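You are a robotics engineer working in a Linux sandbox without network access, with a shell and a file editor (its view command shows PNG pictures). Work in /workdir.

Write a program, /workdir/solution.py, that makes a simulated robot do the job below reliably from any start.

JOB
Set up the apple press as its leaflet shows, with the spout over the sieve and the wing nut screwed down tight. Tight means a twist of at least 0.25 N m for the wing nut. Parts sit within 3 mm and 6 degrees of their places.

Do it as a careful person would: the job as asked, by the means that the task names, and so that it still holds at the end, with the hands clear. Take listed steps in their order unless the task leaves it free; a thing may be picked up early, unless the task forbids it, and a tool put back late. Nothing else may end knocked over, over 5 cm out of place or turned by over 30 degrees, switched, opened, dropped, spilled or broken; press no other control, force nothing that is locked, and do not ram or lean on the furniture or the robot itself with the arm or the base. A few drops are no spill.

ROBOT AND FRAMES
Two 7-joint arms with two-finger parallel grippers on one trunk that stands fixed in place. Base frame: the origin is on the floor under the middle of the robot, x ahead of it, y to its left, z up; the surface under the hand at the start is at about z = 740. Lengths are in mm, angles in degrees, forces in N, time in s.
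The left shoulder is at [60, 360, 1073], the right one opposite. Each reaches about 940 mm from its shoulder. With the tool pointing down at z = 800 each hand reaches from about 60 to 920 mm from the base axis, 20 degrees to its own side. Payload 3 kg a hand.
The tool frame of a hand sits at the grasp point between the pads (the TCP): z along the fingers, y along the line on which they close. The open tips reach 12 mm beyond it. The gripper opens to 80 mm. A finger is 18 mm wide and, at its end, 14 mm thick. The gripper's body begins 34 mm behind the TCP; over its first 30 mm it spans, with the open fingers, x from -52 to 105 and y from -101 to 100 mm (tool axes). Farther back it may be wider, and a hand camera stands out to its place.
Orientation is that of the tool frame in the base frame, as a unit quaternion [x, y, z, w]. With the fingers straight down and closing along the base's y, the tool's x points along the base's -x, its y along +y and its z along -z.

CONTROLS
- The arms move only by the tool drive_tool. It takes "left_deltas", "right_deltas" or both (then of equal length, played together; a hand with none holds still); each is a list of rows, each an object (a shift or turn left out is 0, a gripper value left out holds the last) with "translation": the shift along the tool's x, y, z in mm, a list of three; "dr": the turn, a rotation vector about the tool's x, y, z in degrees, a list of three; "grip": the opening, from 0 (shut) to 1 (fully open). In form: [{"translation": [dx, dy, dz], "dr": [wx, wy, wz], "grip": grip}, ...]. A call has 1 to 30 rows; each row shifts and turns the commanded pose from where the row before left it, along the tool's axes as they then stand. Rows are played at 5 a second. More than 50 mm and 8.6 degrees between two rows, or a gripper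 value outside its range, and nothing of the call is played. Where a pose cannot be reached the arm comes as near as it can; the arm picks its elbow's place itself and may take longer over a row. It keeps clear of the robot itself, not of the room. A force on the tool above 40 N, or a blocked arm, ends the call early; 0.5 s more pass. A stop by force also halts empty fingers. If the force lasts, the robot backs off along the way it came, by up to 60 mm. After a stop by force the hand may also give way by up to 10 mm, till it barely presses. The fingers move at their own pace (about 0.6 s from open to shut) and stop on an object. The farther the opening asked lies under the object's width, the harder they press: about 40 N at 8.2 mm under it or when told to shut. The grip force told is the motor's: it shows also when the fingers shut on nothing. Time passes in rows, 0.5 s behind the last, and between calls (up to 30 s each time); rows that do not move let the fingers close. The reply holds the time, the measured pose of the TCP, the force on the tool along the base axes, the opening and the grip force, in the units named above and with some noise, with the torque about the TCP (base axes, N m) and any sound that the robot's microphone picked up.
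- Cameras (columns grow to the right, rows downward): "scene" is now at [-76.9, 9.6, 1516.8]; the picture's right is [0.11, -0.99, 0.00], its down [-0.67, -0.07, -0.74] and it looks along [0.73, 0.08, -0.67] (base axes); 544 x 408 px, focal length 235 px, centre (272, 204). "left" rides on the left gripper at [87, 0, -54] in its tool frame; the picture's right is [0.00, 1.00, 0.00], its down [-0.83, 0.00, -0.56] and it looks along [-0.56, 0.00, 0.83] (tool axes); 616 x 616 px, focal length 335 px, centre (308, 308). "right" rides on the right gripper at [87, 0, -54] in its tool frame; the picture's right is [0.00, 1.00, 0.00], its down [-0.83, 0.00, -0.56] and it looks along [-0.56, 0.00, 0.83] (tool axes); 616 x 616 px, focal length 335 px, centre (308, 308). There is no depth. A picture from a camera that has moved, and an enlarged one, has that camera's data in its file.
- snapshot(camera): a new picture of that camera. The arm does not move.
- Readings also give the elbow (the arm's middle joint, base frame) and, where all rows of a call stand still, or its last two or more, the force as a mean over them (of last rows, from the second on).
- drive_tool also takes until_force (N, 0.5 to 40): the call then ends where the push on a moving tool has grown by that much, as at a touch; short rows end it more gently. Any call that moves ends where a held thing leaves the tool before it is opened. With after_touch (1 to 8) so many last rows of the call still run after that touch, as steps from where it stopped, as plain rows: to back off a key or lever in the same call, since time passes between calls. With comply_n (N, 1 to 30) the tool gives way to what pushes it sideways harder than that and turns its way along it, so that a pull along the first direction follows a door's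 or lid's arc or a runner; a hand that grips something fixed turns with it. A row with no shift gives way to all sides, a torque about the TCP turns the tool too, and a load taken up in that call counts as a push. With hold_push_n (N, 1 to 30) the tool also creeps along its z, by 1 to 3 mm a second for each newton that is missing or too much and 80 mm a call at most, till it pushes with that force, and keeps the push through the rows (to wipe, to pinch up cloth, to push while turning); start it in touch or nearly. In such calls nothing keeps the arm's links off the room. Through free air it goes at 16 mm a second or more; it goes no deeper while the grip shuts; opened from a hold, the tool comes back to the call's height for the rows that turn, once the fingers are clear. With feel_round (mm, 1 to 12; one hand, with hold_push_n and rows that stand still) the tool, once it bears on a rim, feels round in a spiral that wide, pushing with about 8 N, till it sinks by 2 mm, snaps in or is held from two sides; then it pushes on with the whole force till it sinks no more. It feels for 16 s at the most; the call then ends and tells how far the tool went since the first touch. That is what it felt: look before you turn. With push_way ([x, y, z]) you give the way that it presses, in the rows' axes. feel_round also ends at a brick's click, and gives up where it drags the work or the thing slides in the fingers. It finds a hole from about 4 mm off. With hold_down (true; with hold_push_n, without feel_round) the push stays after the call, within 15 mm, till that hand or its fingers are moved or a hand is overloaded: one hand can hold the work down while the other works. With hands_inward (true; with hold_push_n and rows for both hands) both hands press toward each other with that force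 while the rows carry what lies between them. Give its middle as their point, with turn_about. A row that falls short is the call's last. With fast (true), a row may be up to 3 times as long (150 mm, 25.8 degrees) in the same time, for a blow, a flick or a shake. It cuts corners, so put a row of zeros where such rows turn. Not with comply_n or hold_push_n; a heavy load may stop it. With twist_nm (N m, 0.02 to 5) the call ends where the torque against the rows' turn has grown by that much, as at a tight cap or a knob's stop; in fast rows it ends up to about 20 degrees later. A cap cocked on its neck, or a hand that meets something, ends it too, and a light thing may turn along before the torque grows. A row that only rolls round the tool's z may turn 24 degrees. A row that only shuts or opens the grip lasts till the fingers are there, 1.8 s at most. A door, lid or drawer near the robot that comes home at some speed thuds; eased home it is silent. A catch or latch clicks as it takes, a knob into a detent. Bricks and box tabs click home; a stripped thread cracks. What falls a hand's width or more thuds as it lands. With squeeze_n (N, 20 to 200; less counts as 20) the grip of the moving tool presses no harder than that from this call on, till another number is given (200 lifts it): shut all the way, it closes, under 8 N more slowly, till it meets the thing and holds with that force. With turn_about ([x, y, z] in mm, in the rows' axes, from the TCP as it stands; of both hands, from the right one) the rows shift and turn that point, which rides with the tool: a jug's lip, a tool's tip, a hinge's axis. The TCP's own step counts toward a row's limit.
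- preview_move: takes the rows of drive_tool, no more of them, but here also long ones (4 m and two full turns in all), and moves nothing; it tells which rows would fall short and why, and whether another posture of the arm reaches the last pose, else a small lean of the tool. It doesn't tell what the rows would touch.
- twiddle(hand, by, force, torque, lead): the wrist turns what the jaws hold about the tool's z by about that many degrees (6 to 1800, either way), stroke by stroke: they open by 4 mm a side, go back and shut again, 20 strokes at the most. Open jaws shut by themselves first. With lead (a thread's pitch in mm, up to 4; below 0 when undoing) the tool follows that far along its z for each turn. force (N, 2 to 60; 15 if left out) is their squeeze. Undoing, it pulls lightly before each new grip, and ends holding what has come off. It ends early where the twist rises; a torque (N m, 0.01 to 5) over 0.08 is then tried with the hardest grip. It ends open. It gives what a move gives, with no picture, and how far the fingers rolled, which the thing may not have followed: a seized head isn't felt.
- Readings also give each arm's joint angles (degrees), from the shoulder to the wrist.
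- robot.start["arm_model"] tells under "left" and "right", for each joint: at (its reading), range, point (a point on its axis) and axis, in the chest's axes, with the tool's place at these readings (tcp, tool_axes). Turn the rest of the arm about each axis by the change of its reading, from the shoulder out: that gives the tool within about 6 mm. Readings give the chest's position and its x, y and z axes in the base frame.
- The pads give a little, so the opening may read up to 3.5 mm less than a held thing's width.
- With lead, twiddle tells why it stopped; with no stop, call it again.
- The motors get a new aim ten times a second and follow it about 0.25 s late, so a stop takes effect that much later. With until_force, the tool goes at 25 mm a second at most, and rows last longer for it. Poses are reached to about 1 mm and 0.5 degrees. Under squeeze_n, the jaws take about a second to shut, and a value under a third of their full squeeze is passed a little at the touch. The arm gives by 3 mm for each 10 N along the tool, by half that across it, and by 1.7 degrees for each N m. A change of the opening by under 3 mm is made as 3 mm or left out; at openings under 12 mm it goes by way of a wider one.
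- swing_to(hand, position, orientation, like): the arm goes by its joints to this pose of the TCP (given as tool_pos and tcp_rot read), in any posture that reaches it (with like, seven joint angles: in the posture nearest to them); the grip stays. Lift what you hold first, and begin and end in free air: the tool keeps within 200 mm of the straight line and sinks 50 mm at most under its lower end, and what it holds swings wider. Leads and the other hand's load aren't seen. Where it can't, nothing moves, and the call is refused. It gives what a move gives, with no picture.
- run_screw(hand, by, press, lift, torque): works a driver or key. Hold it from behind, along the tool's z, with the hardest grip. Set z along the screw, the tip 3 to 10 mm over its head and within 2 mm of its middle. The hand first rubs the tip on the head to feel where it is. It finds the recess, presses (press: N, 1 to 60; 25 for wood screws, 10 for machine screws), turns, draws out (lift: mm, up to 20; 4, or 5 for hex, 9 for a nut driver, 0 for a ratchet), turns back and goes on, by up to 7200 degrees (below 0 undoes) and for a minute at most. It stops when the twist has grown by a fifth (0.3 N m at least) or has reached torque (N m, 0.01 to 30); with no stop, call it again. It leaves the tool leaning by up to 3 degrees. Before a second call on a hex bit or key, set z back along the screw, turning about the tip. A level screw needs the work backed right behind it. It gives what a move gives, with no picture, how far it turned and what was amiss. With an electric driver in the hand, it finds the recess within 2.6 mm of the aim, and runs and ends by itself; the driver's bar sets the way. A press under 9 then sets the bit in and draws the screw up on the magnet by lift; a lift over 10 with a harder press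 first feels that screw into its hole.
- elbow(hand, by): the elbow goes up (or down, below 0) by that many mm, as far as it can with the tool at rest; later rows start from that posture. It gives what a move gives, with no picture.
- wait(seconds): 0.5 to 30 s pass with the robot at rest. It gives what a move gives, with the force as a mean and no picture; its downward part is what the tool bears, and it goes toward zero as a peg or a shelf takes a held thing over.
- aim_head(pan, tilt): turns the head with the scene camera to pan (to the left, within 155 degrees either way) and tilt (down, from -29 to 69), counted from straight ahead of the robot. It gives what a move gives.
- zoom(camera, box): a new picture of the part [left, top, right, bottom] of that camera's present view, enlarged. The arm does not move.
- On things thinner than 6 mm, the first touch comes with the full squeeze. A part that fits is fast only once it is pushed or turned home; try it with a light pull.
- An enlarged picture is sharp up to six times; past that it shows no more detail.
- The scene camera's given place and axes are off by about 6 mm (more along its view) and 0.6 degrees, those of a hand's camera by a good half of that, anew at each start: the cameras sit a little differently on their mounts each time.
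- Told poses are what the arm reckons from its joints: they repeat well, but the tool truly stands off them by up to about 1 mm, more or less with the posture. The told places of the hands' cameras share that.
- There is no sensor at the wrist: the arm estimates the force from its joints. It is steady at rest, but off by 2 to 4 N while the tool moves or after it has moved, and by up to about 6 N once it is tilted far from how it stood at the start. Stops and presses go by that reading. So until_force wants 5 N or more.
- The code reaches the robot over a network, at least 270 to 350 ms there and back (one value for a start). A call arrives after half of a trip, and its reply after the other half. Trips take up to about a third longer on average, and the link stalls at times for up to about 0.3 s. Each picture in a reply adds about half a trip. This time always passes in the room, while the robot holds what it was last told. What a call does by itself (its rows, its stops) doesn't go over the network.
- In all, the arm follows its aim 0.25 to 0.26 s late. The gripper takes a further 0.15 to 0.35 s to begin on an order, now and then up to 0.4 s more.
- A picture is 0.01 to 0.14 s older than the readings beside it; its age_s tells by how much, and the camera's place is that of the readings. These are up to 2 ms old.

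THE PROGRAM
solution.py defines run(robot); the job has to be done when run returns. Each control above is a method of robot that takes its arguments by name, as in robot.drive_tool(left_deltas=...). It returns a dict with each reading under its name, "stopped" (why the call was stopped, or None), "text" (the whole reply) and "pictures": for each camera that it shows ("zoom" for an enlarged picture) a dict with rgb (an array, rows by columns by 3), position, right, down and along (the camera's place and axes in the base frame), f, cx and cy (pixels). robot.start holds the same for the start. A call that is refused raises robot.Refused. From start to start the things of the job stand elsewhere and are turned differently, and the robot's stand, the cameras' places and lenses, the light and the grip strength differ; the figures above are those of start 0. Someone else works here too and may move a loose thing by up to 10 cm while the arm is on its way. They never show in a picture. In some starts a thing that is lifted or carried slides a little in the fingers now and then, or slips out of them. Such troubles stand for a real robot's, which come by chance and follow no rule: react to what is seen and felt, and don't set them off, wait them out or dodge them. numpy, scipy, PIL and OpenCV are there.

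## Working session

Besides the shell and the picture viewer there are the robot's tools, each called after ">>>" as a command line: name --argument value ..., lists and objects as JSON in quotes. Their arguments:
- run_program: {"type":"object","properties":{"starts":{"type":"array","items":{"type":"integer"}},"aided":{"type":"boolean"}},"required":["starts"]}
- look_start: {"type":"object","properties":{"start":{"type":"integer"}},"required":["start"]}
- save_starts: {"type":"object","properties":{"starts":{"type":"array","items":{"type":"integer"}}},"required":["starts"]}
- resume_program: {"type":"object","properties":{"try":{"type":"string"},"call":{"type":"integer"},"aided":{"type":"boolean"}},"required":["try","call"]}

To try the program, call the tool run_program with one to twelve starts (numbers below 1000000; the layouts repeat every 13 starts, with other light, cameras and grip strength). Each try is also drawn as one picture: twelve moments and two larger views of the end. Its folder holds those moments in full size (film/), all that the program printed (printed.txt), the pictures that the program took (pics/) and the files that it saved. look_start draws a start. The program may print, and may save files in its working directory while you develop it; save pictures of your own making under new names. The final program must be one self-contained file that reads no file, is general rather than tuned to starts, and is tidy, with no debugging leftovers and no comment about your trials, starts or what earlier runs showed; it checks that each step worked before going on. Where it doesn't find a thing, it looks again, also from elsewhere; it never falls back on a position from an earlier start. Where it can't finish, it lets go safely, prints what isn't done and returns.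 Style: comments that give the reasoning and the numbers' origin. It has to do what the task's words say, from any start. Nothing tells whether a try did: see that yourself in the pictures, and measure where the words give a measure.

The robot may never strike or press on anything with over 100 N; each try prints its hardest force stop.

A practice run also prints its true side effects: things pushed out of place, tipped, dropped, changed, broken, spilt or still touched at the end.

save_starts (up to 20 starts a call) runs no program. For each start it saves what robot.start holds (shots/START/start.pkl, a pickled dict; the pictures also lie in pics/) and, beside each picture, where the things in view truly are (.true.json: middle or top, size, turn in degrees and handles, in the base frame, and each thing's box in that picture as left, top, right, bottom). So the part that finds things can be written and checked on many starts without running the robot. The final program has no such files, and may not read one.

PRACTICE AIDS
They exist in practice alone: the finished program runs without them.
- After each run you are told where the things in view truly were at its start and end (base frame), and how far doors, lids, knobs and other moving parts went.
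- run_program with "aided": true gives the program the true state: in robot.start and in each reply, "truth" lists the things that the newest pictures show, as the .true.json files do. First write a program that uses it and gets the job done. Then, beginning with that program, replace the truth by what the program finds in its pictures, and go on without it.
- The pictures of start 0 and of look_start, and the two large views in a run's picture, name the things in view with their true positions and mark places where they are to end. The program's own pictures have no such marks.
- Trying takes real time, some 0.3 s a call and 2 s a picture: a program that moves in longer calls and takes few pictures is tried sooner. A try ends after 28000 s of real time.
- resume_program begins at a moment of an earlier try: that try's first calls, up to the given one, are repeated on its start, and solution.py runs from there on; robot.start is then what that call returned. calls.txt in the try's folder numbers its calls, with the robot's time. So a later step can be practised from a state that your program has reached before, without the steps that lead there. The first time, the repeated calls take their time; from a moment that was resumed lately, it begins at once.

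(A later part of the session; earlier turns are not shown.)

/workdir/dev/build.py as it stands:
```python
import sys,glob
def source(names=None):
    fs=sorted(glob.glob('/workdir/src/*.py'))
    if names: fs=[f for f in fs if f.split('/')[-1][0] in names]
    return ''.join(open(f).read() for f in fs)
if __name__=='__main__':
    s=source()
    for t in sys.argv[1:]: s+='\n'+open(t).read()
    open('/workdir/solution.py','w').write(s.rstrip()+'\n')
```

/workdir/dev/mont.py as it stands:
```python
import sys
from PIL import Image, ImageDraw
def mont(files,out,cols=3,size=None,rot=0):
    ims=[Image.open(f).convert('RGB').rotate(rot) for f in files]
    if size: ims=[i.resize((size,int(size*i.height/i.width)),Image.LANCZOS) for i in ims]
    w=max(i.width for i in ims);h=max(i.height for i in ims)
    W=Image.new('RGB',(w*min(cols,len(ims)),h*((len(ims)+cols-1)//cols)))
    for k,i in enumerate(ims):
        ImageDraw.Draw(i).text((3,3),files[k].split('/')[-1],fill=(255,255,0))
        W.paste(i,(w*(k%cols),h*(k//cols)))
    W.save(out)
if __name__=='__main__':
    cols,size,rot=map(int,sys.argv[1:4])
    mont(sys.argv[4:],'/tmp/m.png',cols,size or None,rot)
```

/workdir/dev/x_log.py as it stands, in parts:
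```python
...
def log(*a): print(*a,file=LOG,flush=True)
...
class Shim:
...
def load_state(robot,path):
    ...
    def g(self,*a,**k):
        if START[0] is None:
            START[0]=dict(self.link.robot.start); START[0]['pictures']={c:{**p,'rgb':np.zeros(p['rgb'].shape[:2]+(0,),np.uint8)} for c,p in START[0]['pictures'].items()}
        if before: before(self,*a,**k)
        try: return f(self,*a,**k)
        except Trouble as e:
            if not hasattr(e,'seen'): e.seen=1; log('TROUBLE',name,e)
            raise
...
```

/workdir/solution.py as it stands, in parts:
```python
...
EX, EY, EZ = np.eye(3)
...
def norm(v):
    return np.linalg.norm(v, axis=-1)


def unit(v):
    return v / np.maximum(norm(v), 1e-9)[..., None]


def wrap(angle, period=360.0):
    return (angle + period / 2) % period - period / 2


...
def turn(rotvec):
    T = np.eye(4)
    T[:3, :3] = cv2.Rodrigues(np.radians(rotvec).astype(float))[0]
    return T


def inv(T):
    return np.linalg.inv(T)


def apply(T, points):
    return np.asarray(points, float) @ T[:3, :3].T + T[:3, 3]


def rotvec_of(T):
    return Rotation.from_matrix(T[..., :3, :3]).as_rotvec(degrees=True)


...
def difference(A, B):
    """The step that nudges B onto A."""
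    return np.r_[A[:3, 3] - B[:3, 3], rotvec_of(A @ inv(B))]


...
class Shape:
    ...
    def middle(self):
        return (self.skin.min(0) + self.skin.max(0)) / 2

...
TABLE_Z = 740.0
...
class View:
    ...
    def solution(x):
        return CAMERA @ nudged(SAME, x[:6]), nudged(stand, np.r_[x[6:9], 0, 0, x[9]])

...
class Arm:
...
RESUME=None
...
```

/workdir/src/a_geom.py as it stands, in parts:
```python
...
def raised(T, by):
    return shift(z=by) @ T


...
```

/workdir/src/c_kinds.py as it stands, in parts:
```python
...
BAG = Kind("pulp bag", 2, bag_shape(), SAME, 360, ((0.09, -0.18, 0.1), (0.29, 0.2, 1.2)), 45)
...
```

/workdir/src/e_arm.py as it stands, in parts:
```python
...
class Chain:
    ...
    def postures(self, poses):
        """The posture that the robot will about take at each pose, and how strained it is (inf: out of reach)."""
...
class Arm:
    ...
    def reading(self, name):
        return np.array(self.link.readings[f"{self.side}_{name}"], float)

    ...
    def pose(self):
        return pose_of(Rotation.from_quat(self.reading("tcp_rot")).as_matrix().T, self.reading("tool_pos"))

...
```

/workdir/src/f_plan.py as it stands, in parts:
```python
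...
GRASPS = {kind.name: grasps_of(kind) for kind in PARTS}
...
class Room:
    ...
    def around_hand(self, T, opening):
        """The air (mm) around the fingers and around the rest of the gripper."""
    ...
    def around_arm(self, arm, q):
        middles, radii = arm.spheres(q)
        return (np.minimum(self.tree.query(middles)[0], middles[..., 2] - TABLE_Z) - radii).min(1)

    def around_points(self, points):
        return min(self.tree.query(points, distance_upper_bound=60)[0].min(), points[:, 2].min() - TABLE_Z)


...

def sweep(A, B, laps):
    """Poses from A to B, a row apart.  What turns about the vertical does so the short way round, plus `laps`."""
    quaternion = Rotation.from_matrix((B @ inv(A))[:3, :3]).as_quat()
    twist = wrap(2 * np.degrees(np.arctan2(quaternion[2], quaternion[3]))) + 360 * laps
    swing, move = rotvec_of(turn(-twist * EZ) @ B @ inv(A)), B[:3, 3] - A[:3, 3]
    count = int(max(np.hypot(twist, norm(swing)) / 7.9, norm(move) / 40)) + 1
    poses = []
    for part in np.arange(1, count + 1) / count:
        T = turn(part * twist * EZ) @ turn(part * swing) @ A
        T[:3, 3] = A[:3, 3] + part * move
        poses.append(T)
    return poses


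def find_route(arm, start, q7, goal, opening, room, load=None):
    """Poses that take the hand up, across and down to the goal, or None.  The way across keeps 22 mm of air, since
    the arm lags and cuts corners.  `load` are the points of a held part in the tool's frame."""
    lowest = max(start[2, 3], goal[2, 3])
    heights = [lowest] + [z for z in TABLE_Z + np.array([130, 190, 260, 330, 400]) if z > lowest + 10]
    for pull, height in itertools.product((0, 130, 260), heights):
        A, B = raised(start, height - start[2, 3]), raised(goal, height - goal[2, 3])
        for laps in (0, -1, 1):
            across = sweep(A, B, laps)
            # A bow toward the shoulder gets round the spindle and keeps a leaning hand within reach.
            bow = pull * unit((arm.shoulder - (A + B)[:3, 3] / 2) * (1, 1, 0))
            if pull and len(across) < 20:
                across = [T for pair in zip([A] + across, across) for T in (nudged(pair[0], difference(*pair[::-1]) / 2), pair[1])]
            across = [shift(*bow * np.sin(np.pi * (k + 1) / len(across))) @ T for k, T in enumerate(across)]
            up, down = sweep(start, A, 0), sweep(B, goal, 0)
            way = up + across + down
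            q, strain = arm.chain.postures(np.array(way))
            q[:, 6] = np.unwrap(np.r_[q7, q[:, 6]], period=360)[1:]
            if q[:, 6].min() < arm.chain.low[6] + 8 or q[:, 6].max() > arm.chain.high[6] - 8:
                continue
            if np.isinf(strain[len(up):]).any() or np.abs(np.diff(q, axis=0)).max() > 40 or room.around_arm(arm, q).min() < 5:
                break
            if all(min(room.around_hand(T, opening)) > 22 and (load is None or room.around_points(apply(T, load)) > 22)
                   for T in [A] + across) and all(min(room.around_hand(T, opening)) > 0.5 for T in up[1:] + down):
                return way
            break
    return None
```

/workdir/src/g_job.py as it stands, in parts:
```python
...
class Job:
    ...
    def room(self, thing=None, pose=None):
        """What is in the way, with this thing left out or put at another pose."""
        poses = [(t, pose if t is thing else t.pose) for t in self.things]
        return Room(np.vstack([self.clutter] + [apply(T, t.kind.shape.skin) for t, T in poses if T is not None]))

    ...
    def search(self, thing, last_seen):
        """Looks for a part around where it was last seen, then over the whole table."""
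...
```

```bash
cd /workdir; cut -c1-210 runs/013_start2/log.txt | sed -n '18,22p;36,175p' | sed 's/M=\[[^]]*\]//; s/q7=.*[0-9] *\(STOP\|$\)/\1/'
```

```text
  14 t=26 wait r n=0 {'seconds': 0.5} p=[450.0, -399.9, 1109.9] F=[-2.0, -0.2, -0.5]  o=80.0 g=0.0 
  15 zoom left [156, 197, 465, 506]
  16 t=30 drive l n=10  p=[596.3, 11.9, 1070.2] F=[-0.9, 0.3, 0.8]  o=80.0 g=0.1 
  17 t=31 wait r n=0 {'seconds': 0.5} p=[450.0, -399.9, 1109.9] F=[-1.9, -0.7, -1.1]  o=80.0 g=0.1 
  18 zoom left [168, 154, 449, 435]
  31 t=59 drive r n=11  p=[475.6, -35.1, 1060.5] F=[-3.0, -0.8, 0.5]  o=80.0 g=0.1 
  32 t=60 wait r n=0 {'seconds': 0.5} p=[475.6, -35.0, 1060.5] F=[-2.9, -0.7, 0.6]  o=80.0 g=0.1 
  33 zoom right [121, 141, 517, 537]
  34 t=64 drive r n=12  p=[595.0, -98.9, 1068.9] F=[-2.9, 0.7, -1.0]  o=80.0 g=0.0 
  35 t=65 wait r n=0 {'seconds': 0.5} p=[594.9, -98.7, 1069.0] F=[-2.9, 0.7, -1.1]  o=80.0 g=0.0 
  36 zoom right [154, 196, 462, 504]
  37 t=69 drive r n=10  p=[597.7, 5.1, 1070.4] F=[-2.2, -0.6, -0.2]  o=80.0 g=0.1 
  38 t=70 wait r n=0 {'seconds': 0.5} p=[597.8, 4.9, 1070.4] F=[-2.3, -0.7, -0.1]  o=80.0 g=0.1 
  39 zoom right [165, 153, 447, 435]
calib [-1.77 -0.87 -4.07  0.18 -0.02 -0.14] [624.01   7.21 739.94] -1.553238366133178 0.924639099584047
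  40 t=73 drive r n=8  p=[761.3, -87.0, 1097.4] F=[-2.9, 1.0, 1.9]  o=80.0 g=0.0 
  41 snapshot right 
  42 t=77 drive r n=11  p=[790.3, -385.3, 1095.9] F=[-3.9, 0.0, 1.0]  o=80.0 g=0.1 
  43 snapshot right 
     fit pan share=0.14 d=[-0.75 -0.86 -0.   -0.   -0.    1.48] at=[449.36 447.72 740.  ] yaw=-13.5 tilt=0.0
     fit pan share=0.13 d=[ 0.98  0.59 -0.   -0.    0.   -0.51] at=[451.09 421.67 740.  ] yaw=-2.3 tilt=0.0
     fit pan share=0.12 d=[ 0.44  0.61 -0.   -0.    0.   -0.72] at=[452.05 420.29 740.  ] yaw=-2.5 tilt=0.0
     fit bag share=0.09 d=[-0.46  0.11  0.   -0.   -0.    0.92] at=[452.87 688.18 740.  ] yaw=-89.7 tilt=0.0
     fit bag share=0.11 d=[-2.41 -1.03  0.    0.   -0.    4.82] at=[473.69 691.91 740.  ] yaw=120.3 tilt=0.0
     fit plate share=0.70 d=[ 0.07  0.15  0.01  0.   -0.   -0.  ] at=[ 556.07 -522.55  740.01] yaw=-0.0 tilt=0.0
     fit beaker share=0.11 d=[-1.5  -0.03 -0.    0.    0.    0.  ] at=[ 591.7  -718.43  740.  ] yaw=0.0 tilt=0.0
stand (array([624.01,   7.21, 739.94]), -2)
drip pan (array([689.14, 229.59, 739.9 ]), -179)
cage (array([ 747.45, -192.33,  740.03]), 8)
pulp bag (array([648.46, 375.96, 739.99]), -72)
pulp bag (array([796.55, 355.65, 740.01]), -76)
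half-moon board (array([ 770.92, -512.81,  740.  ]), 62)
half-moon board (array([ 673.35, -317.55,  739.96]), -164)
block (array([ 551.9 , -147.5 ,  740.06]), 0)
block (array([ 553.56, -316.37,  740.02]), 5)
block (array([ 521.89, -236.79,  740.04]), 51)
block (array([ 510.  , -394.01,  740.  ]), 153)
pressure plate (array([ 556.07, -522.55,  740.01]), 0)
wing nut (array([495.3 , 438.26, 754.99]), -64)
sieve (array([535.5 , 293.39, 740.01]), 0)
beaker (array([496.22, 167.16, 739.97]), 0)
STATE 43
== take beaker right g1 cost=0.1 from [496.22 167.16 739.97] yaw -120 to [521.25  10.   757.94] yaw -137 cpu=14
  44 t=94 drive r n=24  p=[496.9, 167.8, 878.8] F=[-1.0, -0.9, -0.4]  o=66.0 g=0.1 
  45 snapshot right 
     fit beaker share=0.91 d=[ 0.03 -0.11  0.    0.   -0.   -0.  ] at=[496.24 167.05 739.98] yaw=-120.0 tilt=0.0
  46 t=95 drive r n=1  p=[495.6, 166.7, 866.4] F=[-1.2, 0.0, 0.8]  o=66.0 g=0.0 
  47 t=99 drive r n=2 {'until_force': 7.0} p=[496.2, 166.6, 789.8] F=[-2.0, -2.2, 0.0]  o=66.0 g=0.0 
  48 t=100 drive r n=1 {'until_force': 7.0} p=[496.5, 166.1, 787.1] F=[-2.4, -2.3, 0.7]  o=66.0 g=0.2 
  49 t=102 drive r n=1  p=[496.0, 166.0, 787.3] F=[-1.5, -2.1, -0.1]  o=54.8 g=32.8 
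  50 t=104 drive r n=4  p=[495.8, 166.1, 826.7] F=[-1.9, -0.8, -1.1]  o=54.8 g=32.8 
  51 snapshot right 
     fit beaker share=0.95 d=[-0.63 -0.48  0.38  0.11 -0.22 -0.11] at=[497.19 167.03 779.11] yaw=-119.9 tilt=0.3
STATE 51
== put [521.25  10.   757.94] -136.6
  52 t=107 drive r n=8  p=[519.0, 9.4, 901.7] F=[-0.7, -0.8, -0.4]  o=54.8 g=33.0 
  53 snapshot right 
     fit beaker share=0.97 d=[-0.    0.01  0.   -0.01  0.    0.01] at=[520.48  10.48 854.01] yaw=-136.6 tilt=0.2
  54 t=112 drive r n=4 {'until_force': 7.0} p=[521.1, 9.4, 816.0] F=[-2.2, -1.8, 1.3]  o=54.8 g=32.6 
  55 snapshot right 
     fit beaker share=0.92 d=[ 0.05 -0.03 -0.04 -0.06 -0.04  0.09] at=[522.71   9.8  768.64] yaw=-136.6 tilt=0.4
  56 t=114 drive r n=2  p=[520.1, 8.3, 817.2] F=[-1.8, -0.4, -0.8]  o=54.8 g=32.6 
  57 t=116 drive r n=1 {'until_force': 7.0} p=[520.1, 9.7, 805.2] F=[-1.2, -1.1, 0.6]  o=54.8 g=33.4 STOP stopped in row 1 (right hand): the force on the tool changed by as muc 
  58 t=117 drive r n=2  p=[520.2, 9.7, 805.2] F=[-1.0, -1.1, 0.2]  o=65.8 g=0.1 
  59 t=122 drive r n=3 {'until_force': 7.0} p=[520.1, 8.6, 900.3] F=[-2.2, -0.7, -2.6]  o=65.8 g=0.1 
  60 snapshot right 
     fit beaker share=0.95 d=[-0.4   0.34  0.01 -0.03 -0.04 -0.  ] at=[520.85  10.33 757.95] yaw=-136.6 tilt=0.1
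STATE 60
== take sieve left g3 cost=0.1 from [535.5  293.39 740.01] yaw 150 to [521.27  10.42 790.48] yaw 43 cpu=15
  61 t=128 drive r n=19  p=[450.5, -400.8, 1108.6] F=[-2.2, -0.2, -1.5]  o=65.8 g=0.0 
  62 t=132 drive l n=14  p=[535.6, 293.2, 861.0] F=[-0.4, 0.7, 1.1]  o=68.0 g=0.1 
  63 snapshot left 
     fit sieve share=0.91 d=[-0.09  0.05 -0.    0.    0.    0.  ] at=[535.42 293.44 740.01] yaw=150.0 tilt=0.0
  64 t=134 drive l n=1  p=[535.9, 293.3, 851.0] F=[-2.1, -0.6, 1.1]  o=68.0 g=0.1 
  65 t=138 drive l n=2 {'until_force': 7.0} p=[536.3, 292.5, 775.3] F=[-0.1, 0.0, 2.0]  o=68.0 g=0.1 
  66 t=139 drive l n=1 {'until_force': 7.0} p=[536.1, 293.2, 770.9] F=[-1.9, -0.5, 1.3]  o=68.0 g=0.1 
  67 t=141 drive l n=1  p=[536.1, 293.1, 770.9] F=[-0.9, -0.8, 0.5]  o=56.1 g=33.2 
  68 t=142 drive l n=4  p=[536.3, 293.8, 810.8] F=[-1.3, -0.3, 0.0]  o=56.1 g=33.1 
  69 snapshot left 
     fit sieve share=0.98 d=[-0.42  0.14  0.1  -0.05 -0.46 -0.05] at=[535.81 294.16 779.32] yaw=150.1 tilt=0.5
STATE 69
== put [521.27  10.42 790.48] 43.4
  70 t=148 drive l n=23  p=[522.2, 9.8, 887.6] F=[-1.6, -0.8, 0.1]  o=56.1 g=32.4 
  71 snapshot left 
     fit sieve share=0.95 d=[-0.17 -0.03  0.15  0.03 -0.15  0.03] at=[522.41   9.91 856.2 ] yaw=43.8 tilt=0.4
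  72 t=152 drive l n=3 {'until_force': 7.0} p=[520.9, 10.4, 844.4] F=[-1.3, -0.7, 0.7]  o=56.1 g=33.1 
  73 snapshot left 
     fit sieve share=0.95 d=[ 0.01 -0.03  0.01  0.08  0.04  0.1 ] at=[521.06  10.64 812.85] yaw=43.2 tilt=0.5
  74 t=154 drive l n=2  p=[521.0, 10.0, 844.5] F=[-0.3, 0.1, 0.0]  o=56.1 g=32.8 
  75 t=156 drive l n=1 {'until_force': 7.0} p=[520.5, 9.4, 821.0] F=[-0.7, -0.5, 1.9]  o=56.1 g=32.4 STOP stopped in row 1 (left hand): the force on the tool changed by as much 
  76 t=158 drive l n=2  p=[520.5, 9.4, 821.0] F=[-0.7, -0.5, 2.0]  o=68.1 g=0.1 
  77 t=161 drive l n=2 {'until_force': 7.0} p=[520.8, 10.1, 886.1] F=[-0.6, 0.2, -0.7]  o=68.1 g=0.0 
  78 snapshot left 
     fit sieve share=0.96 d=[-0.33 -0.3  -1.16  0.2   0.03  0.  ] at=[520.93  10.12 789.33] yaw=43.4 tilt=0.2
STATE 78
== take drip pan left g1 cost=0.5 from [689.14 229.59 739.9 ] yaw -179 to [624.03   7.56 819.98] yaw 178 cpu=17
  79 t=169 drive l n=26  p=[598.9, 227.9, 845.4] F=[0.1, -1.4, 1.1]  o=34.1 g=0.2 
  80 snapshot left 
     fit pan share=0.66 d=[ 0.48  0.08 -0.03 -0.   -0.    0.43] at=[688.12 229.67 739.87] yaw=178.7 tilt=0.0
  81 t=170 drive l n=1  p=[599.1, 231.2, 837.1] F=[-0.8, -1.5, 0.5]  o=34.1 g=0.1 
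  82 t=174 drive l n=2 {'until_force': 7.0} p=[597.8, 231.8, 759.2] F=[-1.0, -0.9, 1.1]  o=34.1 g=0.0 
  83 t=175 drive l n=1 {'until_force': 7.0} p=[598.9, 231.4, 756.5] F=[-1.4, 0.5, 1.5]  o=34.1 g=0.0 
  84 t=177 drive l n=1  p=[598.9, 231.7, 756.5] F=[-1.8, 1.4, 2.8]  o=23.9 g=32.7 
  85 t=178 drive l n=4  p=[598.2, 231.8, 796.4] F=[0.7, 0.7, -2.3]  o=23.9 g=32.8 
  86 snapshot left 
     fit pan share=0.71 d=[-0.43 -0.05  0.76 -0.15  0.75  0.08] at=[687.79 229.87 779.29] yaw=178.6 tilt=0.7
STATE 86
== put [624.03   7.56 819.98] 178.4
  87 t=183 drive l n=15  p=[532.5, 10.3, 1051.5] F=[-1.0, -0.4, -1.0]  o=23.9 g=33.2 
  88 snapshot left 
     fit pan share=0.65 d=[-0.03 -0.44  0.27  0.1   0.09  0.29] at=[ 622.52    7.11 1035.43] yaw=177.8 tilt=0.2
  89 t=186 drive l n=3 {'until_force': 7.0} p=[534.2, 10.1, 1028.2] F=[-0.9, -0.6, -1.1]  o=23.9 g=32.8 
  90 snapshot left 
     fit pan share=0.66 d=[-0.21  0.15  0.42  0.21 -0.31 -0.24] at=[ 624.64    8.03 1011.7 ] yaw=178.9 tilt=0.4
  91 t=188 drive l n=2  p=[533.5, 10.1, 1028.4] F=[-0.4, -0.1, -2.2]  o=23.9 g=32.4 
  92 t=196 drive l n=5 {'until_force': 7.0} p=[534.2, 10.1, 836.1] F=[-0.1, 0.3, 1.6]  o=23.9 g=33.0 
  93 t=198 drive l n=2  p=[534.3, 10.1, 835.3] F=[-1.3, 0.2, 1.1]  o=33.9 g=0.0 
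  94 t=207 drive l n=5 {'until_force': 7.0} p=[534.7, 9.8, 1049.7] F=[-1.5, -0.4, -0.5]  o=33.9 g=0.0 
  95 snapshot left 
     fit pan share=0.78 d=[ 0.85  0.25 -2.11  0.13  0.17  0.08] at=[624.87   7.81 817.88] yaw=178.5 tilt=0.2
STATE 95
== take cage right g2 cost=1.7 from [ 747.45 -192.33  740.03] yaw -136 to [624.01   7.21 823.94] yaw -128 cpu=18
  96 t=212 drive l n=14  p=[450.9, 400.9, 1110.1] F=[-0.3, 0.5, -0.3]  o=33.9 g=0.0 
  97 t=217 drive r n=16  p=[707.7, -236.6, 907.5] F=[-1.0, -1.6, -4.2]  o=22.1 g=0.1 
  98 snapshot right 
     fit cage share=0.94 d=[-0.3  -0.01 -0.01  0.   -0.    0.05] at=[ 747.15 -192.34  740.03] yaw=-136.2 tilt=0.0
  99 t=219 drive r n=1  p=[707.8, -235.6, 898.7] F=[-0.3, -1.8, -3.3]  o=22.1 g=0.1 
 100 t=223 drive r n=2 {'until_force': 7.0} p=[707.8, -236.1, 822.3] F=[-1.5, -3.1, -3.0]  o=22.1 g=0.0 
 101 t=224 drive r n=1 {'until_force': 7.0} p=[706.6, -236.1, 817.9] F=[-1.3, -3.2, -2.2]  o=22.1 g=0.1 
 102 t=225 drive r n=1  p=[706.6, -236.3, 817.4] F=[-1.3, -3.6, -2.5]  o=8.8 g=32.8 
 103 t=227 drive r n=4  p=[706.8, -235.9, 857.3] F=[-0.7, -3.0, -5.7]  o=8.7 g=32.9 
 104 snapshot right 
     fit cage share=0.99 d=[-1.05 -1.32 -0.15 -0.8   0.26  0.92] at=[ 747.23 -193.87  779.38] yaw=-137.5 tilt=0.2
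STATE 104
== put [624.01   7.21 823.94] -127.6
 105 t=231 drive r n=15  p=[590.8, -41.6, 1113.6] F=[-1.1, -3.0, -6.1]  o=8.7 g=32.8 
 106 snapshot right 
     fit cage share=0.98 d=[-0.16  0.04 -0.12 -0.12 -0.05  0.09] at=[ 624.08    6.59 1036.15] yaw=-127.7 tilt=0.3
 107 t=240 drive r n=7 {'until_force': 7.0} p=[591.7, -41.9, 927.5] F=[-0.8, -1.6, -4.4]  o=8.7 g=32.7 
 108 snapshot right 
     fit cage share=0.99 d=[ 0.02 -0.05  0.08  0.01  0.06  0.02] at=[624.66   6.58 849.58] yaw=-127.7 tilt=0.1
 109 t=242 drive r n=2  p=[592.0, -40.6, 926.5] F=[0.1, -2.4, -6.2]  o=8.7 g=33.1 
 110 t=244 drive r n=1 {'until_force': 7.0} p=[591.3, -41.5, 900.4] F=[-0.9, -2.1, -2.6]  o=8.7 g=33.4 
 111 t=246 drive r n=2  p=[591.3, -41.6, 900.5] F=[-0.5, -2.4, -2.9]  o=21.7 g=0.0 
 112 t=255 drive r n=5 {'until_force': 7.0} p=[590.7, -41.3, 1112.3] F=[-0.2, -1.4, -6.1]  o=21.7 g=0.0 
```

View /workdir/runs/013_start2/film.png

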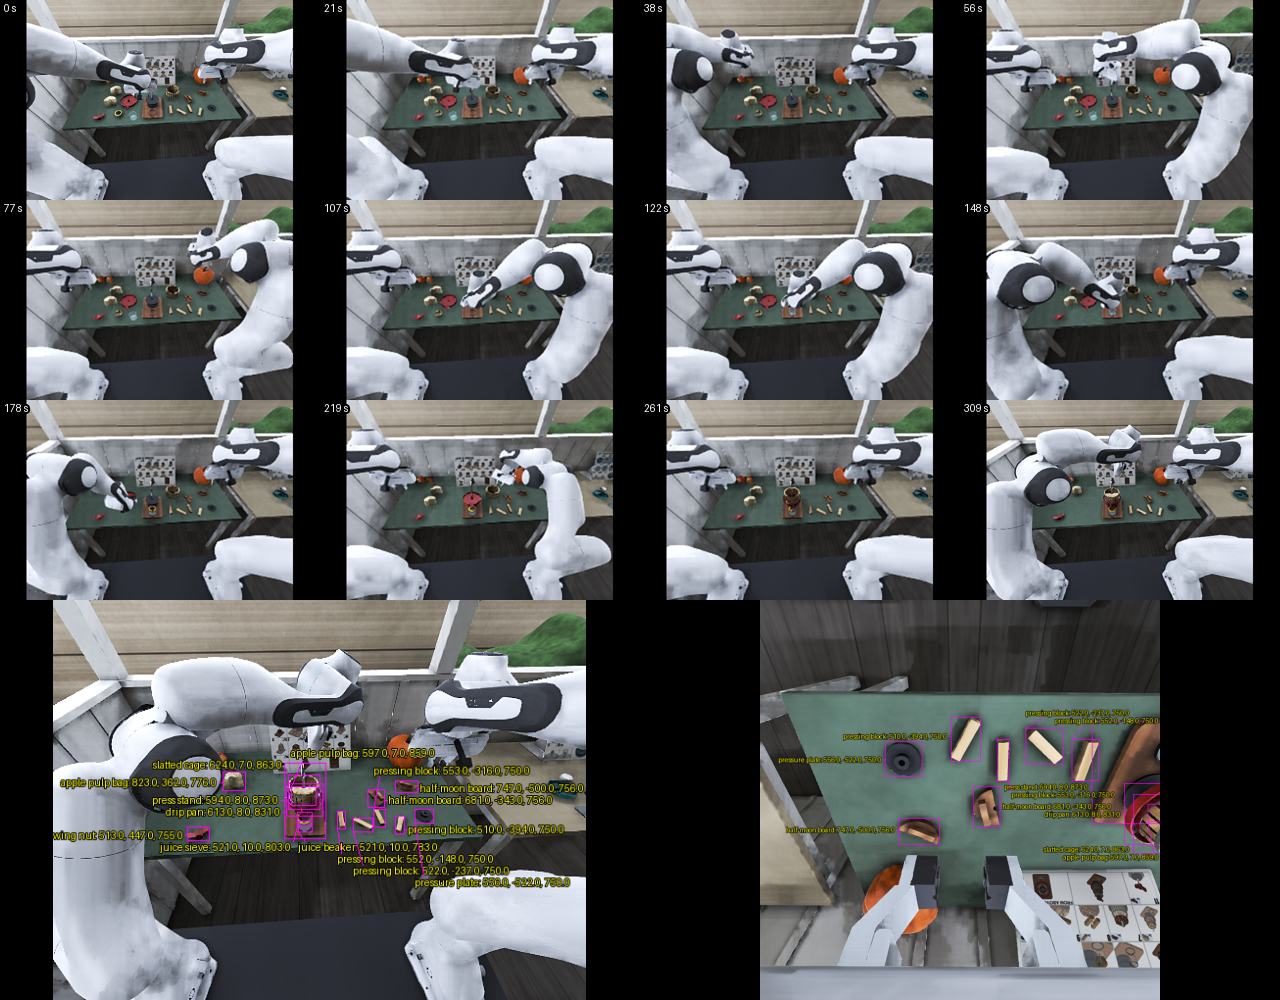

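```bash
cd /workdir && cat > dev/lg.py <<'EOF'
import sys,re,glob
# usage: lg.py folder [from] [to] [level]   level 0: events only, 1: + fits and stops, 2: all
d=glob.glob(f'/workdir/runs/{sys.argv[1]}*/log.txt')
a,b,lv=([int(x) for x in sys.argv[2:]]+[0,99999,0][len(sys.argv)-2:])
for f in sorted(d):
    n=0; print('#',f.split('/')[-2])
    for l in open(f):
        m=re.match(r' *(\d+) ',l)
        if m: n=int(m[1])
        if not a<=n<=b: continue
        l=l.rstrip()
        if re.match(r'(stand|drip|cage|pulp|half|block|pressure|wing|sieve|beaker|STATE)',l): continue
        if m:
            if 'snapshot' in l or 'zoom' in l: continue
            if lv<2 and not (lv==1 and ('STOP' in l or 'sound' in l)): continue
            if lv<3: l=re.sub(r'M=\[[^]]*\] | q7=\S+| g=\S+','',l)
            l=re.sub(r'STOP stopped in row (\d+) \(\w+ hand\):(.{0,22}).*? *(\{|$)',r'STOP\1\2 \3',l).replace("{'until_force': 7.0}",'u').replace('drive ','')
        elif l.startswith('     fit'):
            if lv<1 and float(re.search(r'share=(\S+)',l)[1])>0.55: continue
            if n<44: continue
            l=f'{n:4d}'+l[4:]
        elif l.startswith(('==','TROUBLE','!!')): l=f'{n} '+l
        print(re.sub(r'  +',' ',l).replace(', ',',')[:230])
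EOF
python3 dev/lg.py 013 112 200 2 | head -40; python3 dev/mont.py 3 500 0 runs/013_start2/fits/0090_pan.jpg runs/013_start2/fits/0095_pan.jpg runs/013_start2/fits/01[123]*bag.jpg
```

```text
# 013_start2
 112 t=255 r n=5 u p=[590.7,-41.3,1112.3] F=[-0.2,-1.4,-6.1] o=21.7
 113 fit cage share=0.85 d=[ 0.13 -0.67 -0.56 -0.18 -0.11 -0.25] at=[624.14 6.54 823.38] yaw=-127.8 tilt=0.2
113 == take pulp bag left g18 cost=0.9 from [648.46 375.96 739.99] yaw -72 to [624.03 7.56 855.98] yaw 88 cpu=21
 114 t=261 r n=13 p=[451.2,-401.5,1110.0] F=[-0.7,0.3,-1.6] o=21.7
 115 t=267 l n=23 p=[665.2,406.0,896.2] F=[-0.3,-0.6,1.2] o=57.9
 116 fit bag share=0.98 d=[-0.28 0.38 0.01 0. -0. -0.03] at=[648.18 376.34 740. ] yaw=-71.8 tilt=0.0
 117 t=269 l n=1 p=[665.7,407.5,887.7] F=[-0.5,-0.5,2.8] o=57.9
 118 t=273 l n=2 u p=[665.0,406.6,811.1] F=[-1.2,-1.5,0.5] o=57.9
 119 t=274 l n=1 u p=[665.1,407.8,806.5] F=[-1.2,-2.0,0.5] o=57.9
 120 t=276 l n=1 p=[665.0,407.6,806.4] F=[-0.6,-1.6,1.0] o=48.7
 121 t=278 l n=4 p=[665.1,407.3,846.6] F=[-1.3,-0.4,-2.2] o=48.7
 122 fit bag share=1.00 d=[ 1.14 -0.1 -0.1 0.17 0.28 0.07] at=[648.69 375.39 780.69] yaw=-71.7 tilt=0.3
122 == put [624.03 7.56 823.98] 88.4
 123 t=285 l n=30 p=[599.1,32.9,1101.9] F=[-0.8,1.7,-2.3] o=48.6
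 124 t=287 l n=5 p=[590.8,-15.6,1102.0] F=[-1.4,0.5,-1.2] o=48.6
 125 fit bag share=1.00 d=[-0.04 -0.08 -0. 0.06 -0.02 0.09] at=[ 617.57 8.66 1035.93] yaw=88.3 tilt=0.3
 126 t=294 l n=5 u p=[597.1,-16.5,976.5] F=[-2.0,1.5,-1.3] o=48.6
 127 fit bag share=1.00 d=[-0.07 -0.06 -0.01 0.02 -0.05 0.05] at=[623.56 8.12 910. ] yaw=88.3 tilt=0.1
 128 t=296 l n=2 p=[597.0,-16.0,975.3] F=[-1.6,0.0,-1.9] o=48.6
 129 t=299 l n=2 u p=[597.7,-17.2,922.0] F=[-1.1,-0.9,-0.9] o=48.6
 130 t=300 l n=2 p=[597.6,-17.3,922.3] F=[-0.5,0.6,0.7] o=58.6
 131 t=308 l n=4 u p=[597.5,-16.7,1101.4] F=[-0.7,1.1,0.2] o=58.6
 132 fit bag share=0.98 d=[-0.08 -0.66 0.95 0.23 0.28 0.42] at=[623.94 6.9 824.93] yaw=88.8 tilt=0.4
132 == take pulp bag left g52 cost=1.3 from [796.55 355.65 740.01] yaw -76 to [624.03 7.56 855.98] yaw -92 cpu=23
132 TROUBLE take the left hand has no free way
Traceback (most recent call last):
 File "solution.py",line 1436,in run
 if job.advance(step,place): break
 ~~~~~~~~~~~^^^^^^^^^^^^
 File "solution.py",line 1405,in g
 try: return f(self,*a,**k)
 ~^^^^^^^^^^^^^
 File "solution.py",line 1345,in advance
 self.take(move)
 ~~~~~~~~~^^^^^^
 File "solution.py",line 1405,in g
 try: return f(self,*a,**k)
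 ~^^^^^^^^^^^^^
 File "solution.py",line 1251,in take
```

View /tmp/m.png

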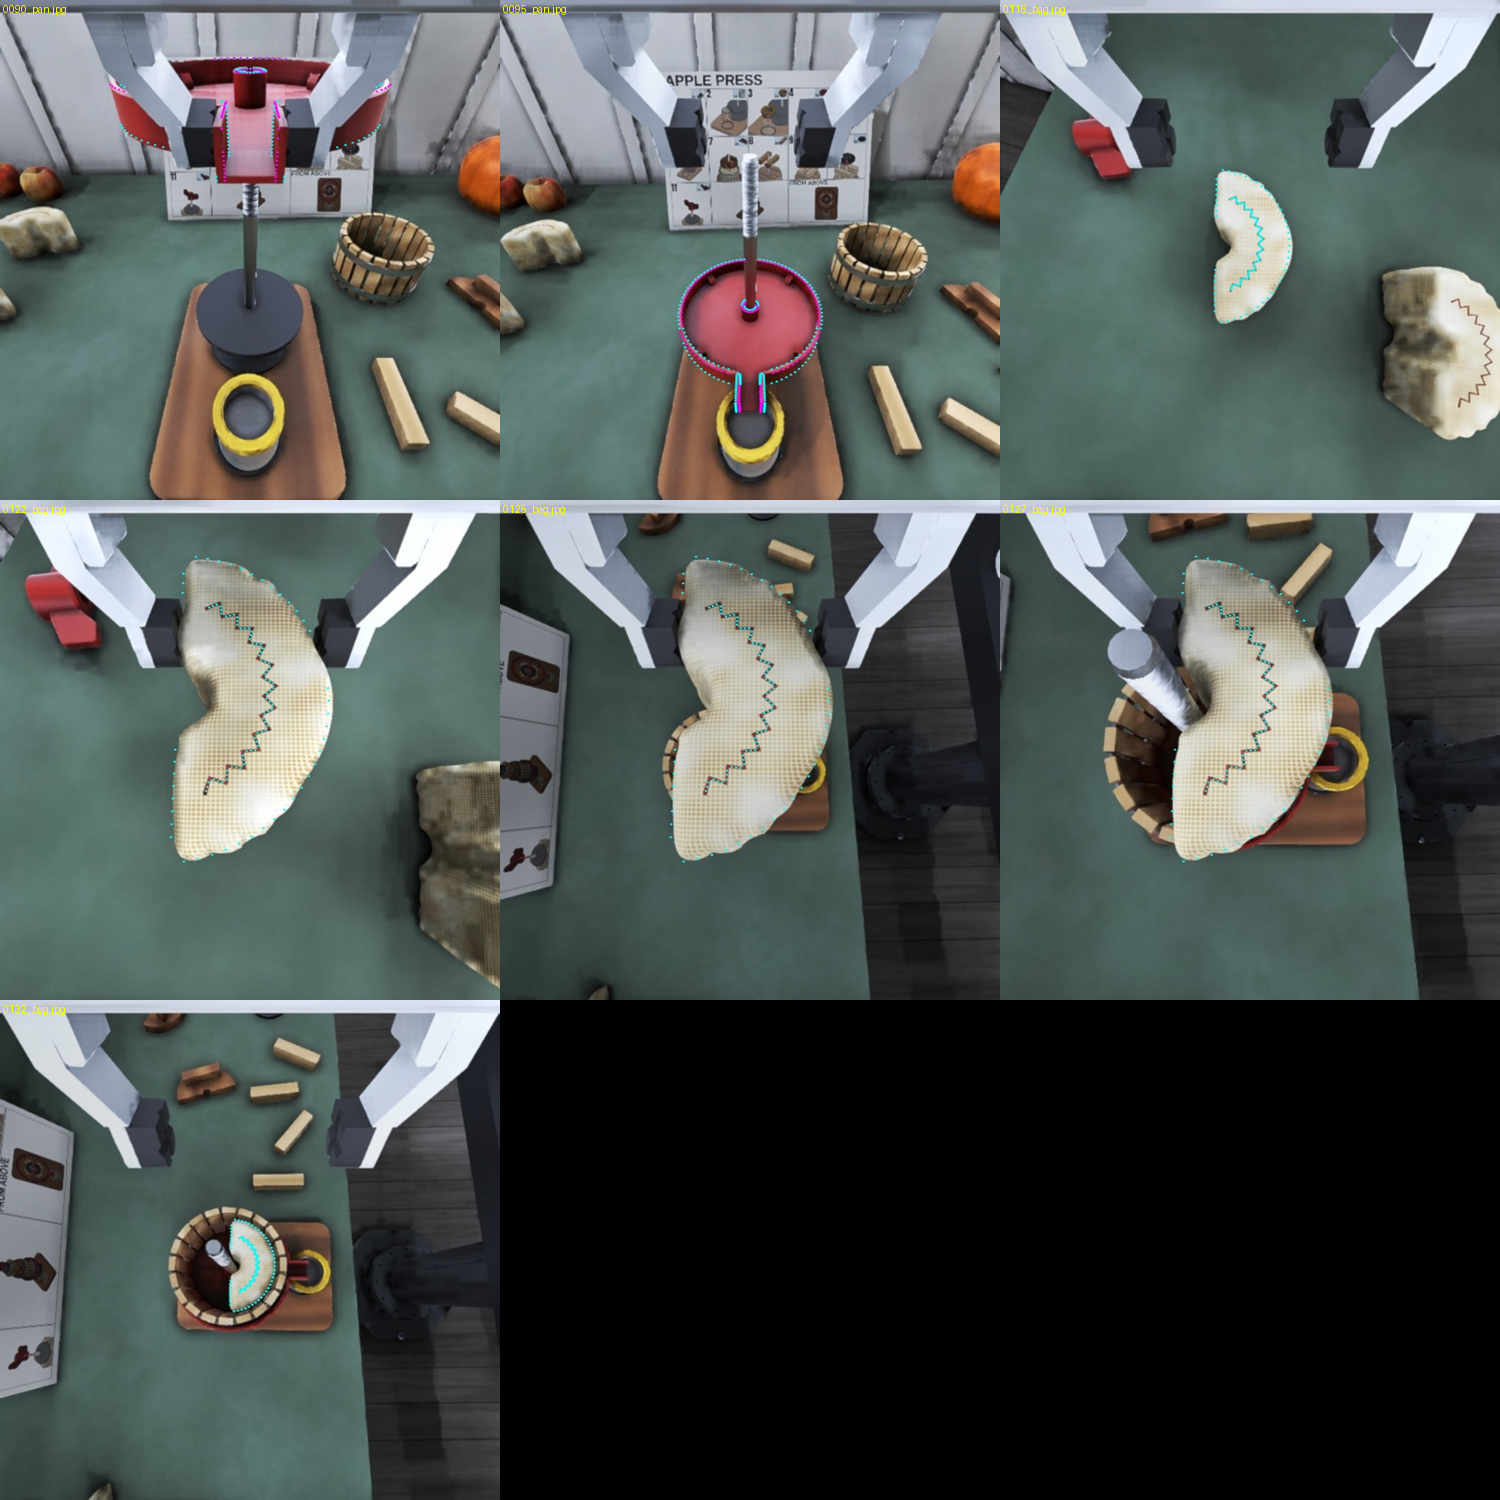

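```bash
cd /workdir && cat > dev/off.py <<'EOF'
exec(open('/workdir/dev/common.py').read())
import os
os.makedirs('/tmp/off',exist_ok=True); os.chdir('/tmp/off')
exec(open('/workdir/dev/x_log.py').read())
class Fake: start={}
def offline(run,n):
    return load_state(Fake(),glob.glob(f'/workdir/runs/{run}*/state_{n}.pkl')[0])
EOF
cat > dev/t.py <<'EOF'
exec(open('/workdir/dev/off.py').read())
job=offline('013',132); arm=job.arms[0]
th=[t for t in job.things if t.kind is BAG and not t.placed][0]; g=GRASPS[BAG.name][52]
goal=raised(th.pose@g.pose,90); room=job.room(); print(arm.pose,goal,arm.reading('joint angles'))
A=arm.pose;B=raised(goal,A[2,3]-goal[2,3])
for laps in(0,1,-1):
    w=sweep(A,B,laps)+sweep(B,goal,0); q,s=arm.chain.postures(np.array(w)); print(laps,s,q[:,6].round(),room.around_arm(arm,q).round(),[round(min(room.around_hand(T,58))) for T in w],sep='\n')
EOF
OMP_NUM_THREADS=1 python3 dev/t.py | cut -c1-250
```

```text
[[   0.01    1.      0.02  597.5 ]
 [   0.9    -0.02    0.43  -16.7 ]
 [   0.43    0.01   -0.91 1101.4 ]
 [   0.      0.      0.      1.  ]] [[ -0.23   0.97  -0.06 828.05]
 [  0.94   0.23   0.25 334.67]
 [  0.26   0.    -0.97 897.6 ]
 [  0.     0.     0.     1.  ]] [ 35.4  30.6   8.4  70.4 -23.1  96.2 -46.8]
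0
[0.02 0.02 0.02 0.02 0.02 0.02 0.03 0.11 0.39  inf  inf  inf 1.17 0.59 0.36 0.25 0.2 ]
[-51. -53. -55. -57. -59. -61. -63. -66. -68. -72. -75. -73. -71. -70. -69. -68. -67.]
[178. 169. 167. 172. 185. 196. 186. 182. 183. 181. 189. 164. 141. 126. 117. 116. 116.]
[60, 60, 60, 60, 60, 60, 60, 60, 60, 60, 60, 60, 60, 60, 60, 60, 60]
1
[0.02 0.04 0.09 0.16 0.26 0.35 0.42 0.45 0.43 0.37 0.29 0.2  0.14 0.09 0.07 0.07 0.08 0.1  0.11 0.12 0.14 0.24 0.45 0.79  inf  inf  inf  inf  inf  inf  inf 0.82 0.37 0.13 0.09 0.08 0.07 0.06 0.06
 0.05 0.05 0.04 0.04 0.09 0.28 0.76  inf  inf  inf 1.17 0.59 0.36 0.25 0.2 ]
[ -43.  -38.  -32.  -26.  -19.  -13.   -6.    1.    7.   14.   21.   27.   33.   39.   45.   51.   57.   63.   69.   75.   82.   88.   95.  101.  109.  116.  124.  132. -219. -211. -202. -192. -183.
 -174. -165. -156. -148. -140. -132. -124. -117. -110. -104.  -97.  -91.  -85.  -80.  -75.  -73.  -71.  -70.  -69.  -68.  -67.]
[189. 184. 181. 178. 177. 177. 179. 183. 187. 185. 180. 177. 177. 181. 187. 195. 204. 214. 224. 235. 241. 246. 250. 248. 247. 245. 243. 242. 241. 240. 240. 241. 240. 239. 239. 239. 240. 241. 243.
 241. 237. 230. 220. 211. 201. 194. 190. 189. 164. 141. 126. 117. 116. 116.]
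[60, 60, 60, 60, 60, 60, 60, 60, 60, 60, 60, 60, 60, 60, 60, 60, 60, 60, 60, 60, 60, 60, 60, 60, 60, 60, 60, 60, 60, 60, 60, 60, 60, 60, 60, 60, 60, 60, 60, 60, 60, 60, 60, 60, 60, 60, 60, 60, 60, 60, 60, 60, 60, 60]
-1
[0.03 0.04 0.04 0.05 0.05 0.06 0.06 0.07 0.07 0.07 0.07 0.08 0.09 0.18 0.64  inf  inf  inf  inf  inf  inf 0.79 0.42 0.2  0.12 0.1  0.09 0.17 0.39 0.92  inf  inf  inf  inf  inf  inf  inf  inf  inf
  inf  inf  inf  inf  inf  inf 1.17 0.59 0.36 0.25 0.2 ]
[ -56.  -63.  -70.  -77.  -84.  -92. -100. -109. -118. -129. -140. -152. -164. -177. -189. -201. -212. -223.  127.  118.  109.  101.   94.   86.   79.   72.   65.   58.   51.   43.   36.   28.   20.
   11.    2.   -7.  -15.  -24.  -33.  -41.  -50.  -58.  -66.  -75.  -73.  -71.  -70.  -69.  -68.  -67.]
[192. 188. 184. 180. 177. 175. 173. 173. 174. 176. 180. 185. 192. 200. 210. 220. 229. 237. 242. 246. 249. 248. 248. 248. 243. 234. 225. 216. 208. 200. 195. 191. 188. 184. 181. 179. 177. 176. 176.
 176. 178. 181. 184. 189. 164. 141. 126. 117. 116. 116.]
[60, 60, 60, 60, 60, 60, 60, 60, 60, 60, 60, 60, 60, 60, 60, 60, 60, 60, 60, 60, 60, 60, 60, 60, 60, 60, 60, 60, 60, 60, 60, 60, 60, 60, 60, 60, 60, 60, 60, 60, 60, 60, 60, 60, 60, 60, 60, 60, 60, 60]
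```

```bash
cd /workdir && python3 - <<'EOF'
p='src/f_plan.py'; s=open(p).read()
a=s.index('def find_route'); s=s[:a]+'''def find_route(arm, start, q7, goal, opening, room, load=None):
    """Poses that take the hand up, across and down to the goal, or None.  The way across keeps 22 mm of air, since
    the arm lags and cuts corners.  `load` are the points of a held part in the tool's frame."""
    heights = sorted({max(TABLE_Z + z, min(start[2, 3], goal[2, 3])) for z in (0, 130, 190, 260, 330, 400)})
    # A bow toward the shoulder gets round the spindle and keeps a leaning hand within reach; one upward gets over it.
    for (pull, hump), height in itertools.product(((0, 0), (0, 90), (130, 0), (130, 90), (260, 0)), heights):
        A, B = (raised(T, max(0.0, height - T[2, 3])) for T in (start, goal))
        bow = pull * unit((arm.shoulder - (A + B)[:3, 3] / 2) * (1, 1, 0)) + hump * EZ
        for laps in (0, -1, 1):
            up, across, down = sweep(start, A), sweep(A, B, laps, bow), sweep(B, goal)
            way = up + across + down
            q, strain = arm.chain.postures(np.array(way))
            q[:, 6] = np.unwrap(np.r_[q7, q[:, 6]], period=360)[1:]
            if q[:, 6].min() < arm.chain.low[6] + 8 or q[:, 6].max() > arm.chain.high[6] - 8:
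                continue
            if np.isinf(strain[len(up):]).any() or np.abs(np.diff(q, axis=0)).max() > 40 or room.around_arm(arm, q).min() < 5:
                break
            if all(min(room.around_hand(T, opening)) > 22 and (load is None or room.around_points(apply(T, load)) > 22)
                   for T in [A] + across) and all(min(room.around_hand(T, opening)) > 0.5 for T in up[1:] + down):
                return way
            break
    return None


'''
a=s.index('def sweep'); b=s.index('def find_route'); s=s[:a]+'''def sweep(A, B, laps=0, bow=(0.0, 0.0, 0.0)):
    """Poses from A to B, a row apart, off the straight line by `bow` in the middle.
    What turns about the vertical does so the short way round, plus `laps`."""
    quaternion = Rotation.from_matrix((B @ inv(A))[:3, :3]).as_quat()
    twist = wrap(2 * np.degrees(np.arctan2(quaternion[2], quaternion[3]))) + 360 * laps
    swing, move, bow = rotvec_of(turn(-twist * EZ) @ B @ inv(A)), B[:3, 3] - A[:3, 3], np.array(bow)
    count = int(max(np.hypot(twist, norm(swing)) / 7.9, np.hypot(norm(move), np.pi * norm(bow)) / 40)) + 1
    poses = []
    for part in np.arange(1, count + 1) / count:
        T = turn(part * twist * EZ) @ turn(part * swing) @ A
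        T[:3, 3] = A[:3, 3] + part * move + np.sin(np.pi * part) * bow
        poses.append(T)
    return poses


'''+s[b:]
open(p,'w').write(s)
p='dev/x_log.py'; s=open(p).read()
s+='''
_drive=Arm.drive
def drive(self,poses,*a,**k):
    r=_drive(self,poses,*a,**k)
    if len(poses) and not r: log('     err',difference(self.pose,poses[-1]).round(1))
    return r
Arm.drive=drive
'''
open(p,'w').write(s)
p='dev/lg.py'; s=open(p).read()
s=s.replace("        elif l.startswith('     fit'):","        elif l.startswith('     err'):\n            if lv<2: continue\n        elif l.startswith('     fit'):")
open(p,'w').write(s)
EOF
cat > dev/mk.sh <<'EOF'
#!/bin/bash
# mk.sh tail [run call]
cd /workdir; cp dev/$1.py /tmp/tail.py
if [ -n "$2" ]; then f=$(ls /workdir/runs/$2*/state_$3.pkl); sed -i "s#^RESUME=None#RESUME='$f'#" /tmp/tail.py; fi
python3 dev/build.py dev/x_log.py /tmp/tail.py && python3 -m pyflakes solution.py 2>/dev/null | grep -v redefinition; python3 -c "import ast;ast.parse(open('solution.py').read())"
EOF
chmod +x dev/mk.sh; dev/mk.sh x_run 013 132; tail -3 runs/013_start2/calls.txt | cut -c1-100
```

```text
130 300.2 s drive_tool
131 308.3 s drive_tool
132 308.6 s snapshot
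```

>>> resume_program --try "013_start2" --call 132 --aided true

```text
start 2: the program ran to its end; ended at 634 s after 141 calls; force stops 0; side effects: none; picture: runs/014_start2/film.png
truly, at the start (base frame, mm): press stand middle [594.0, 8.0, 873.0], turned -92.0 degrees; juice beaker middle [496.0, 167.0, 765.0], turned -99.0 degrees; juice sieve middle [535.0, 293.0, 753.0], turned -80.0 degrees; drip pan middle [678.0, 230.0, 751.0], turned -91.0 degrees; slatted cage middle [747.0, -192.0, 780.0], turned -64.0 degrees; apple pulp bag middle [674.0, 384.0, 776.0], turned -72.0 degrees; half-moon board middle [747.0, -500.0, 756.0], turned 62.0 degrees; apple pulp bag middle [823.0, 362.0, 776.0], turned -76.0 degrees; half-moon board middle [681.0, -343.0, 756.0], turned -164.0 degrees; pressing block middle [552.0, -148.0, 750.0], turned 180.0 degrees; pressing block middle [510.0, -394.0, 750.0], turned -27.0 degrees; pressing block middle [522.0, -237.0, 750.0], turned 51.0 degrees; pressing block middle [553.0, -316.0, 750.0], turned 6.0 degrees; pressure plate middle [556.0, -522.0, 750.0], turned 84.0 degrees; wing nut middle [513.0, 447.0, 755.0], turned 115.0 degrees
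truly, at the end (base frame, mm): press stand middle [594.0, 8.0, 873.0], turned -92.0 degrees; juice beaker middle [521.0, 10.0, 783.0], turned -115.0 degrees; juice sieve middle [521.0, 10.0, 803.0], turned 174.0 degrees; drip pan middle [613.0, 8.0, 831.0], turned -91.0 degrees; slatted cage middle [624.0, 7.0, 863.0], turned -56.0 degrees; apple pulp bag middle [597.0, 7.0, 859.0], turned 89.0 degrees; half-moon board middle [597.0, 8.0, 911.0], turned 88.0 degrees; apple pulp bag middle [651.0, 7.0, 859.0], turned -91.0 degrees; half-moon board middle [652.0, 7.0, 911.0], turned -91.0 degrees; pressing block middle [600.0, 8.0, 957.0], turned -92.0 degrees; pressing block middle [624.0, -16.0, 937.0], turned 178.0 degrees; pressing block middle [647.0, 6.0, 957.0], turned 89.0 degrees; pressing block middle [625.0, 30.0, 937.0], turned 178.0 degrees; pressure plate middle [624.0, 7.0, 977.0], turned 128.0 degrees; wing nut middle [513.0, 447.0, 755.0], turned 115.0 degrees; press leaflet middle [1004.0, -39.0, 873.0], turned -89.0 degrees
```

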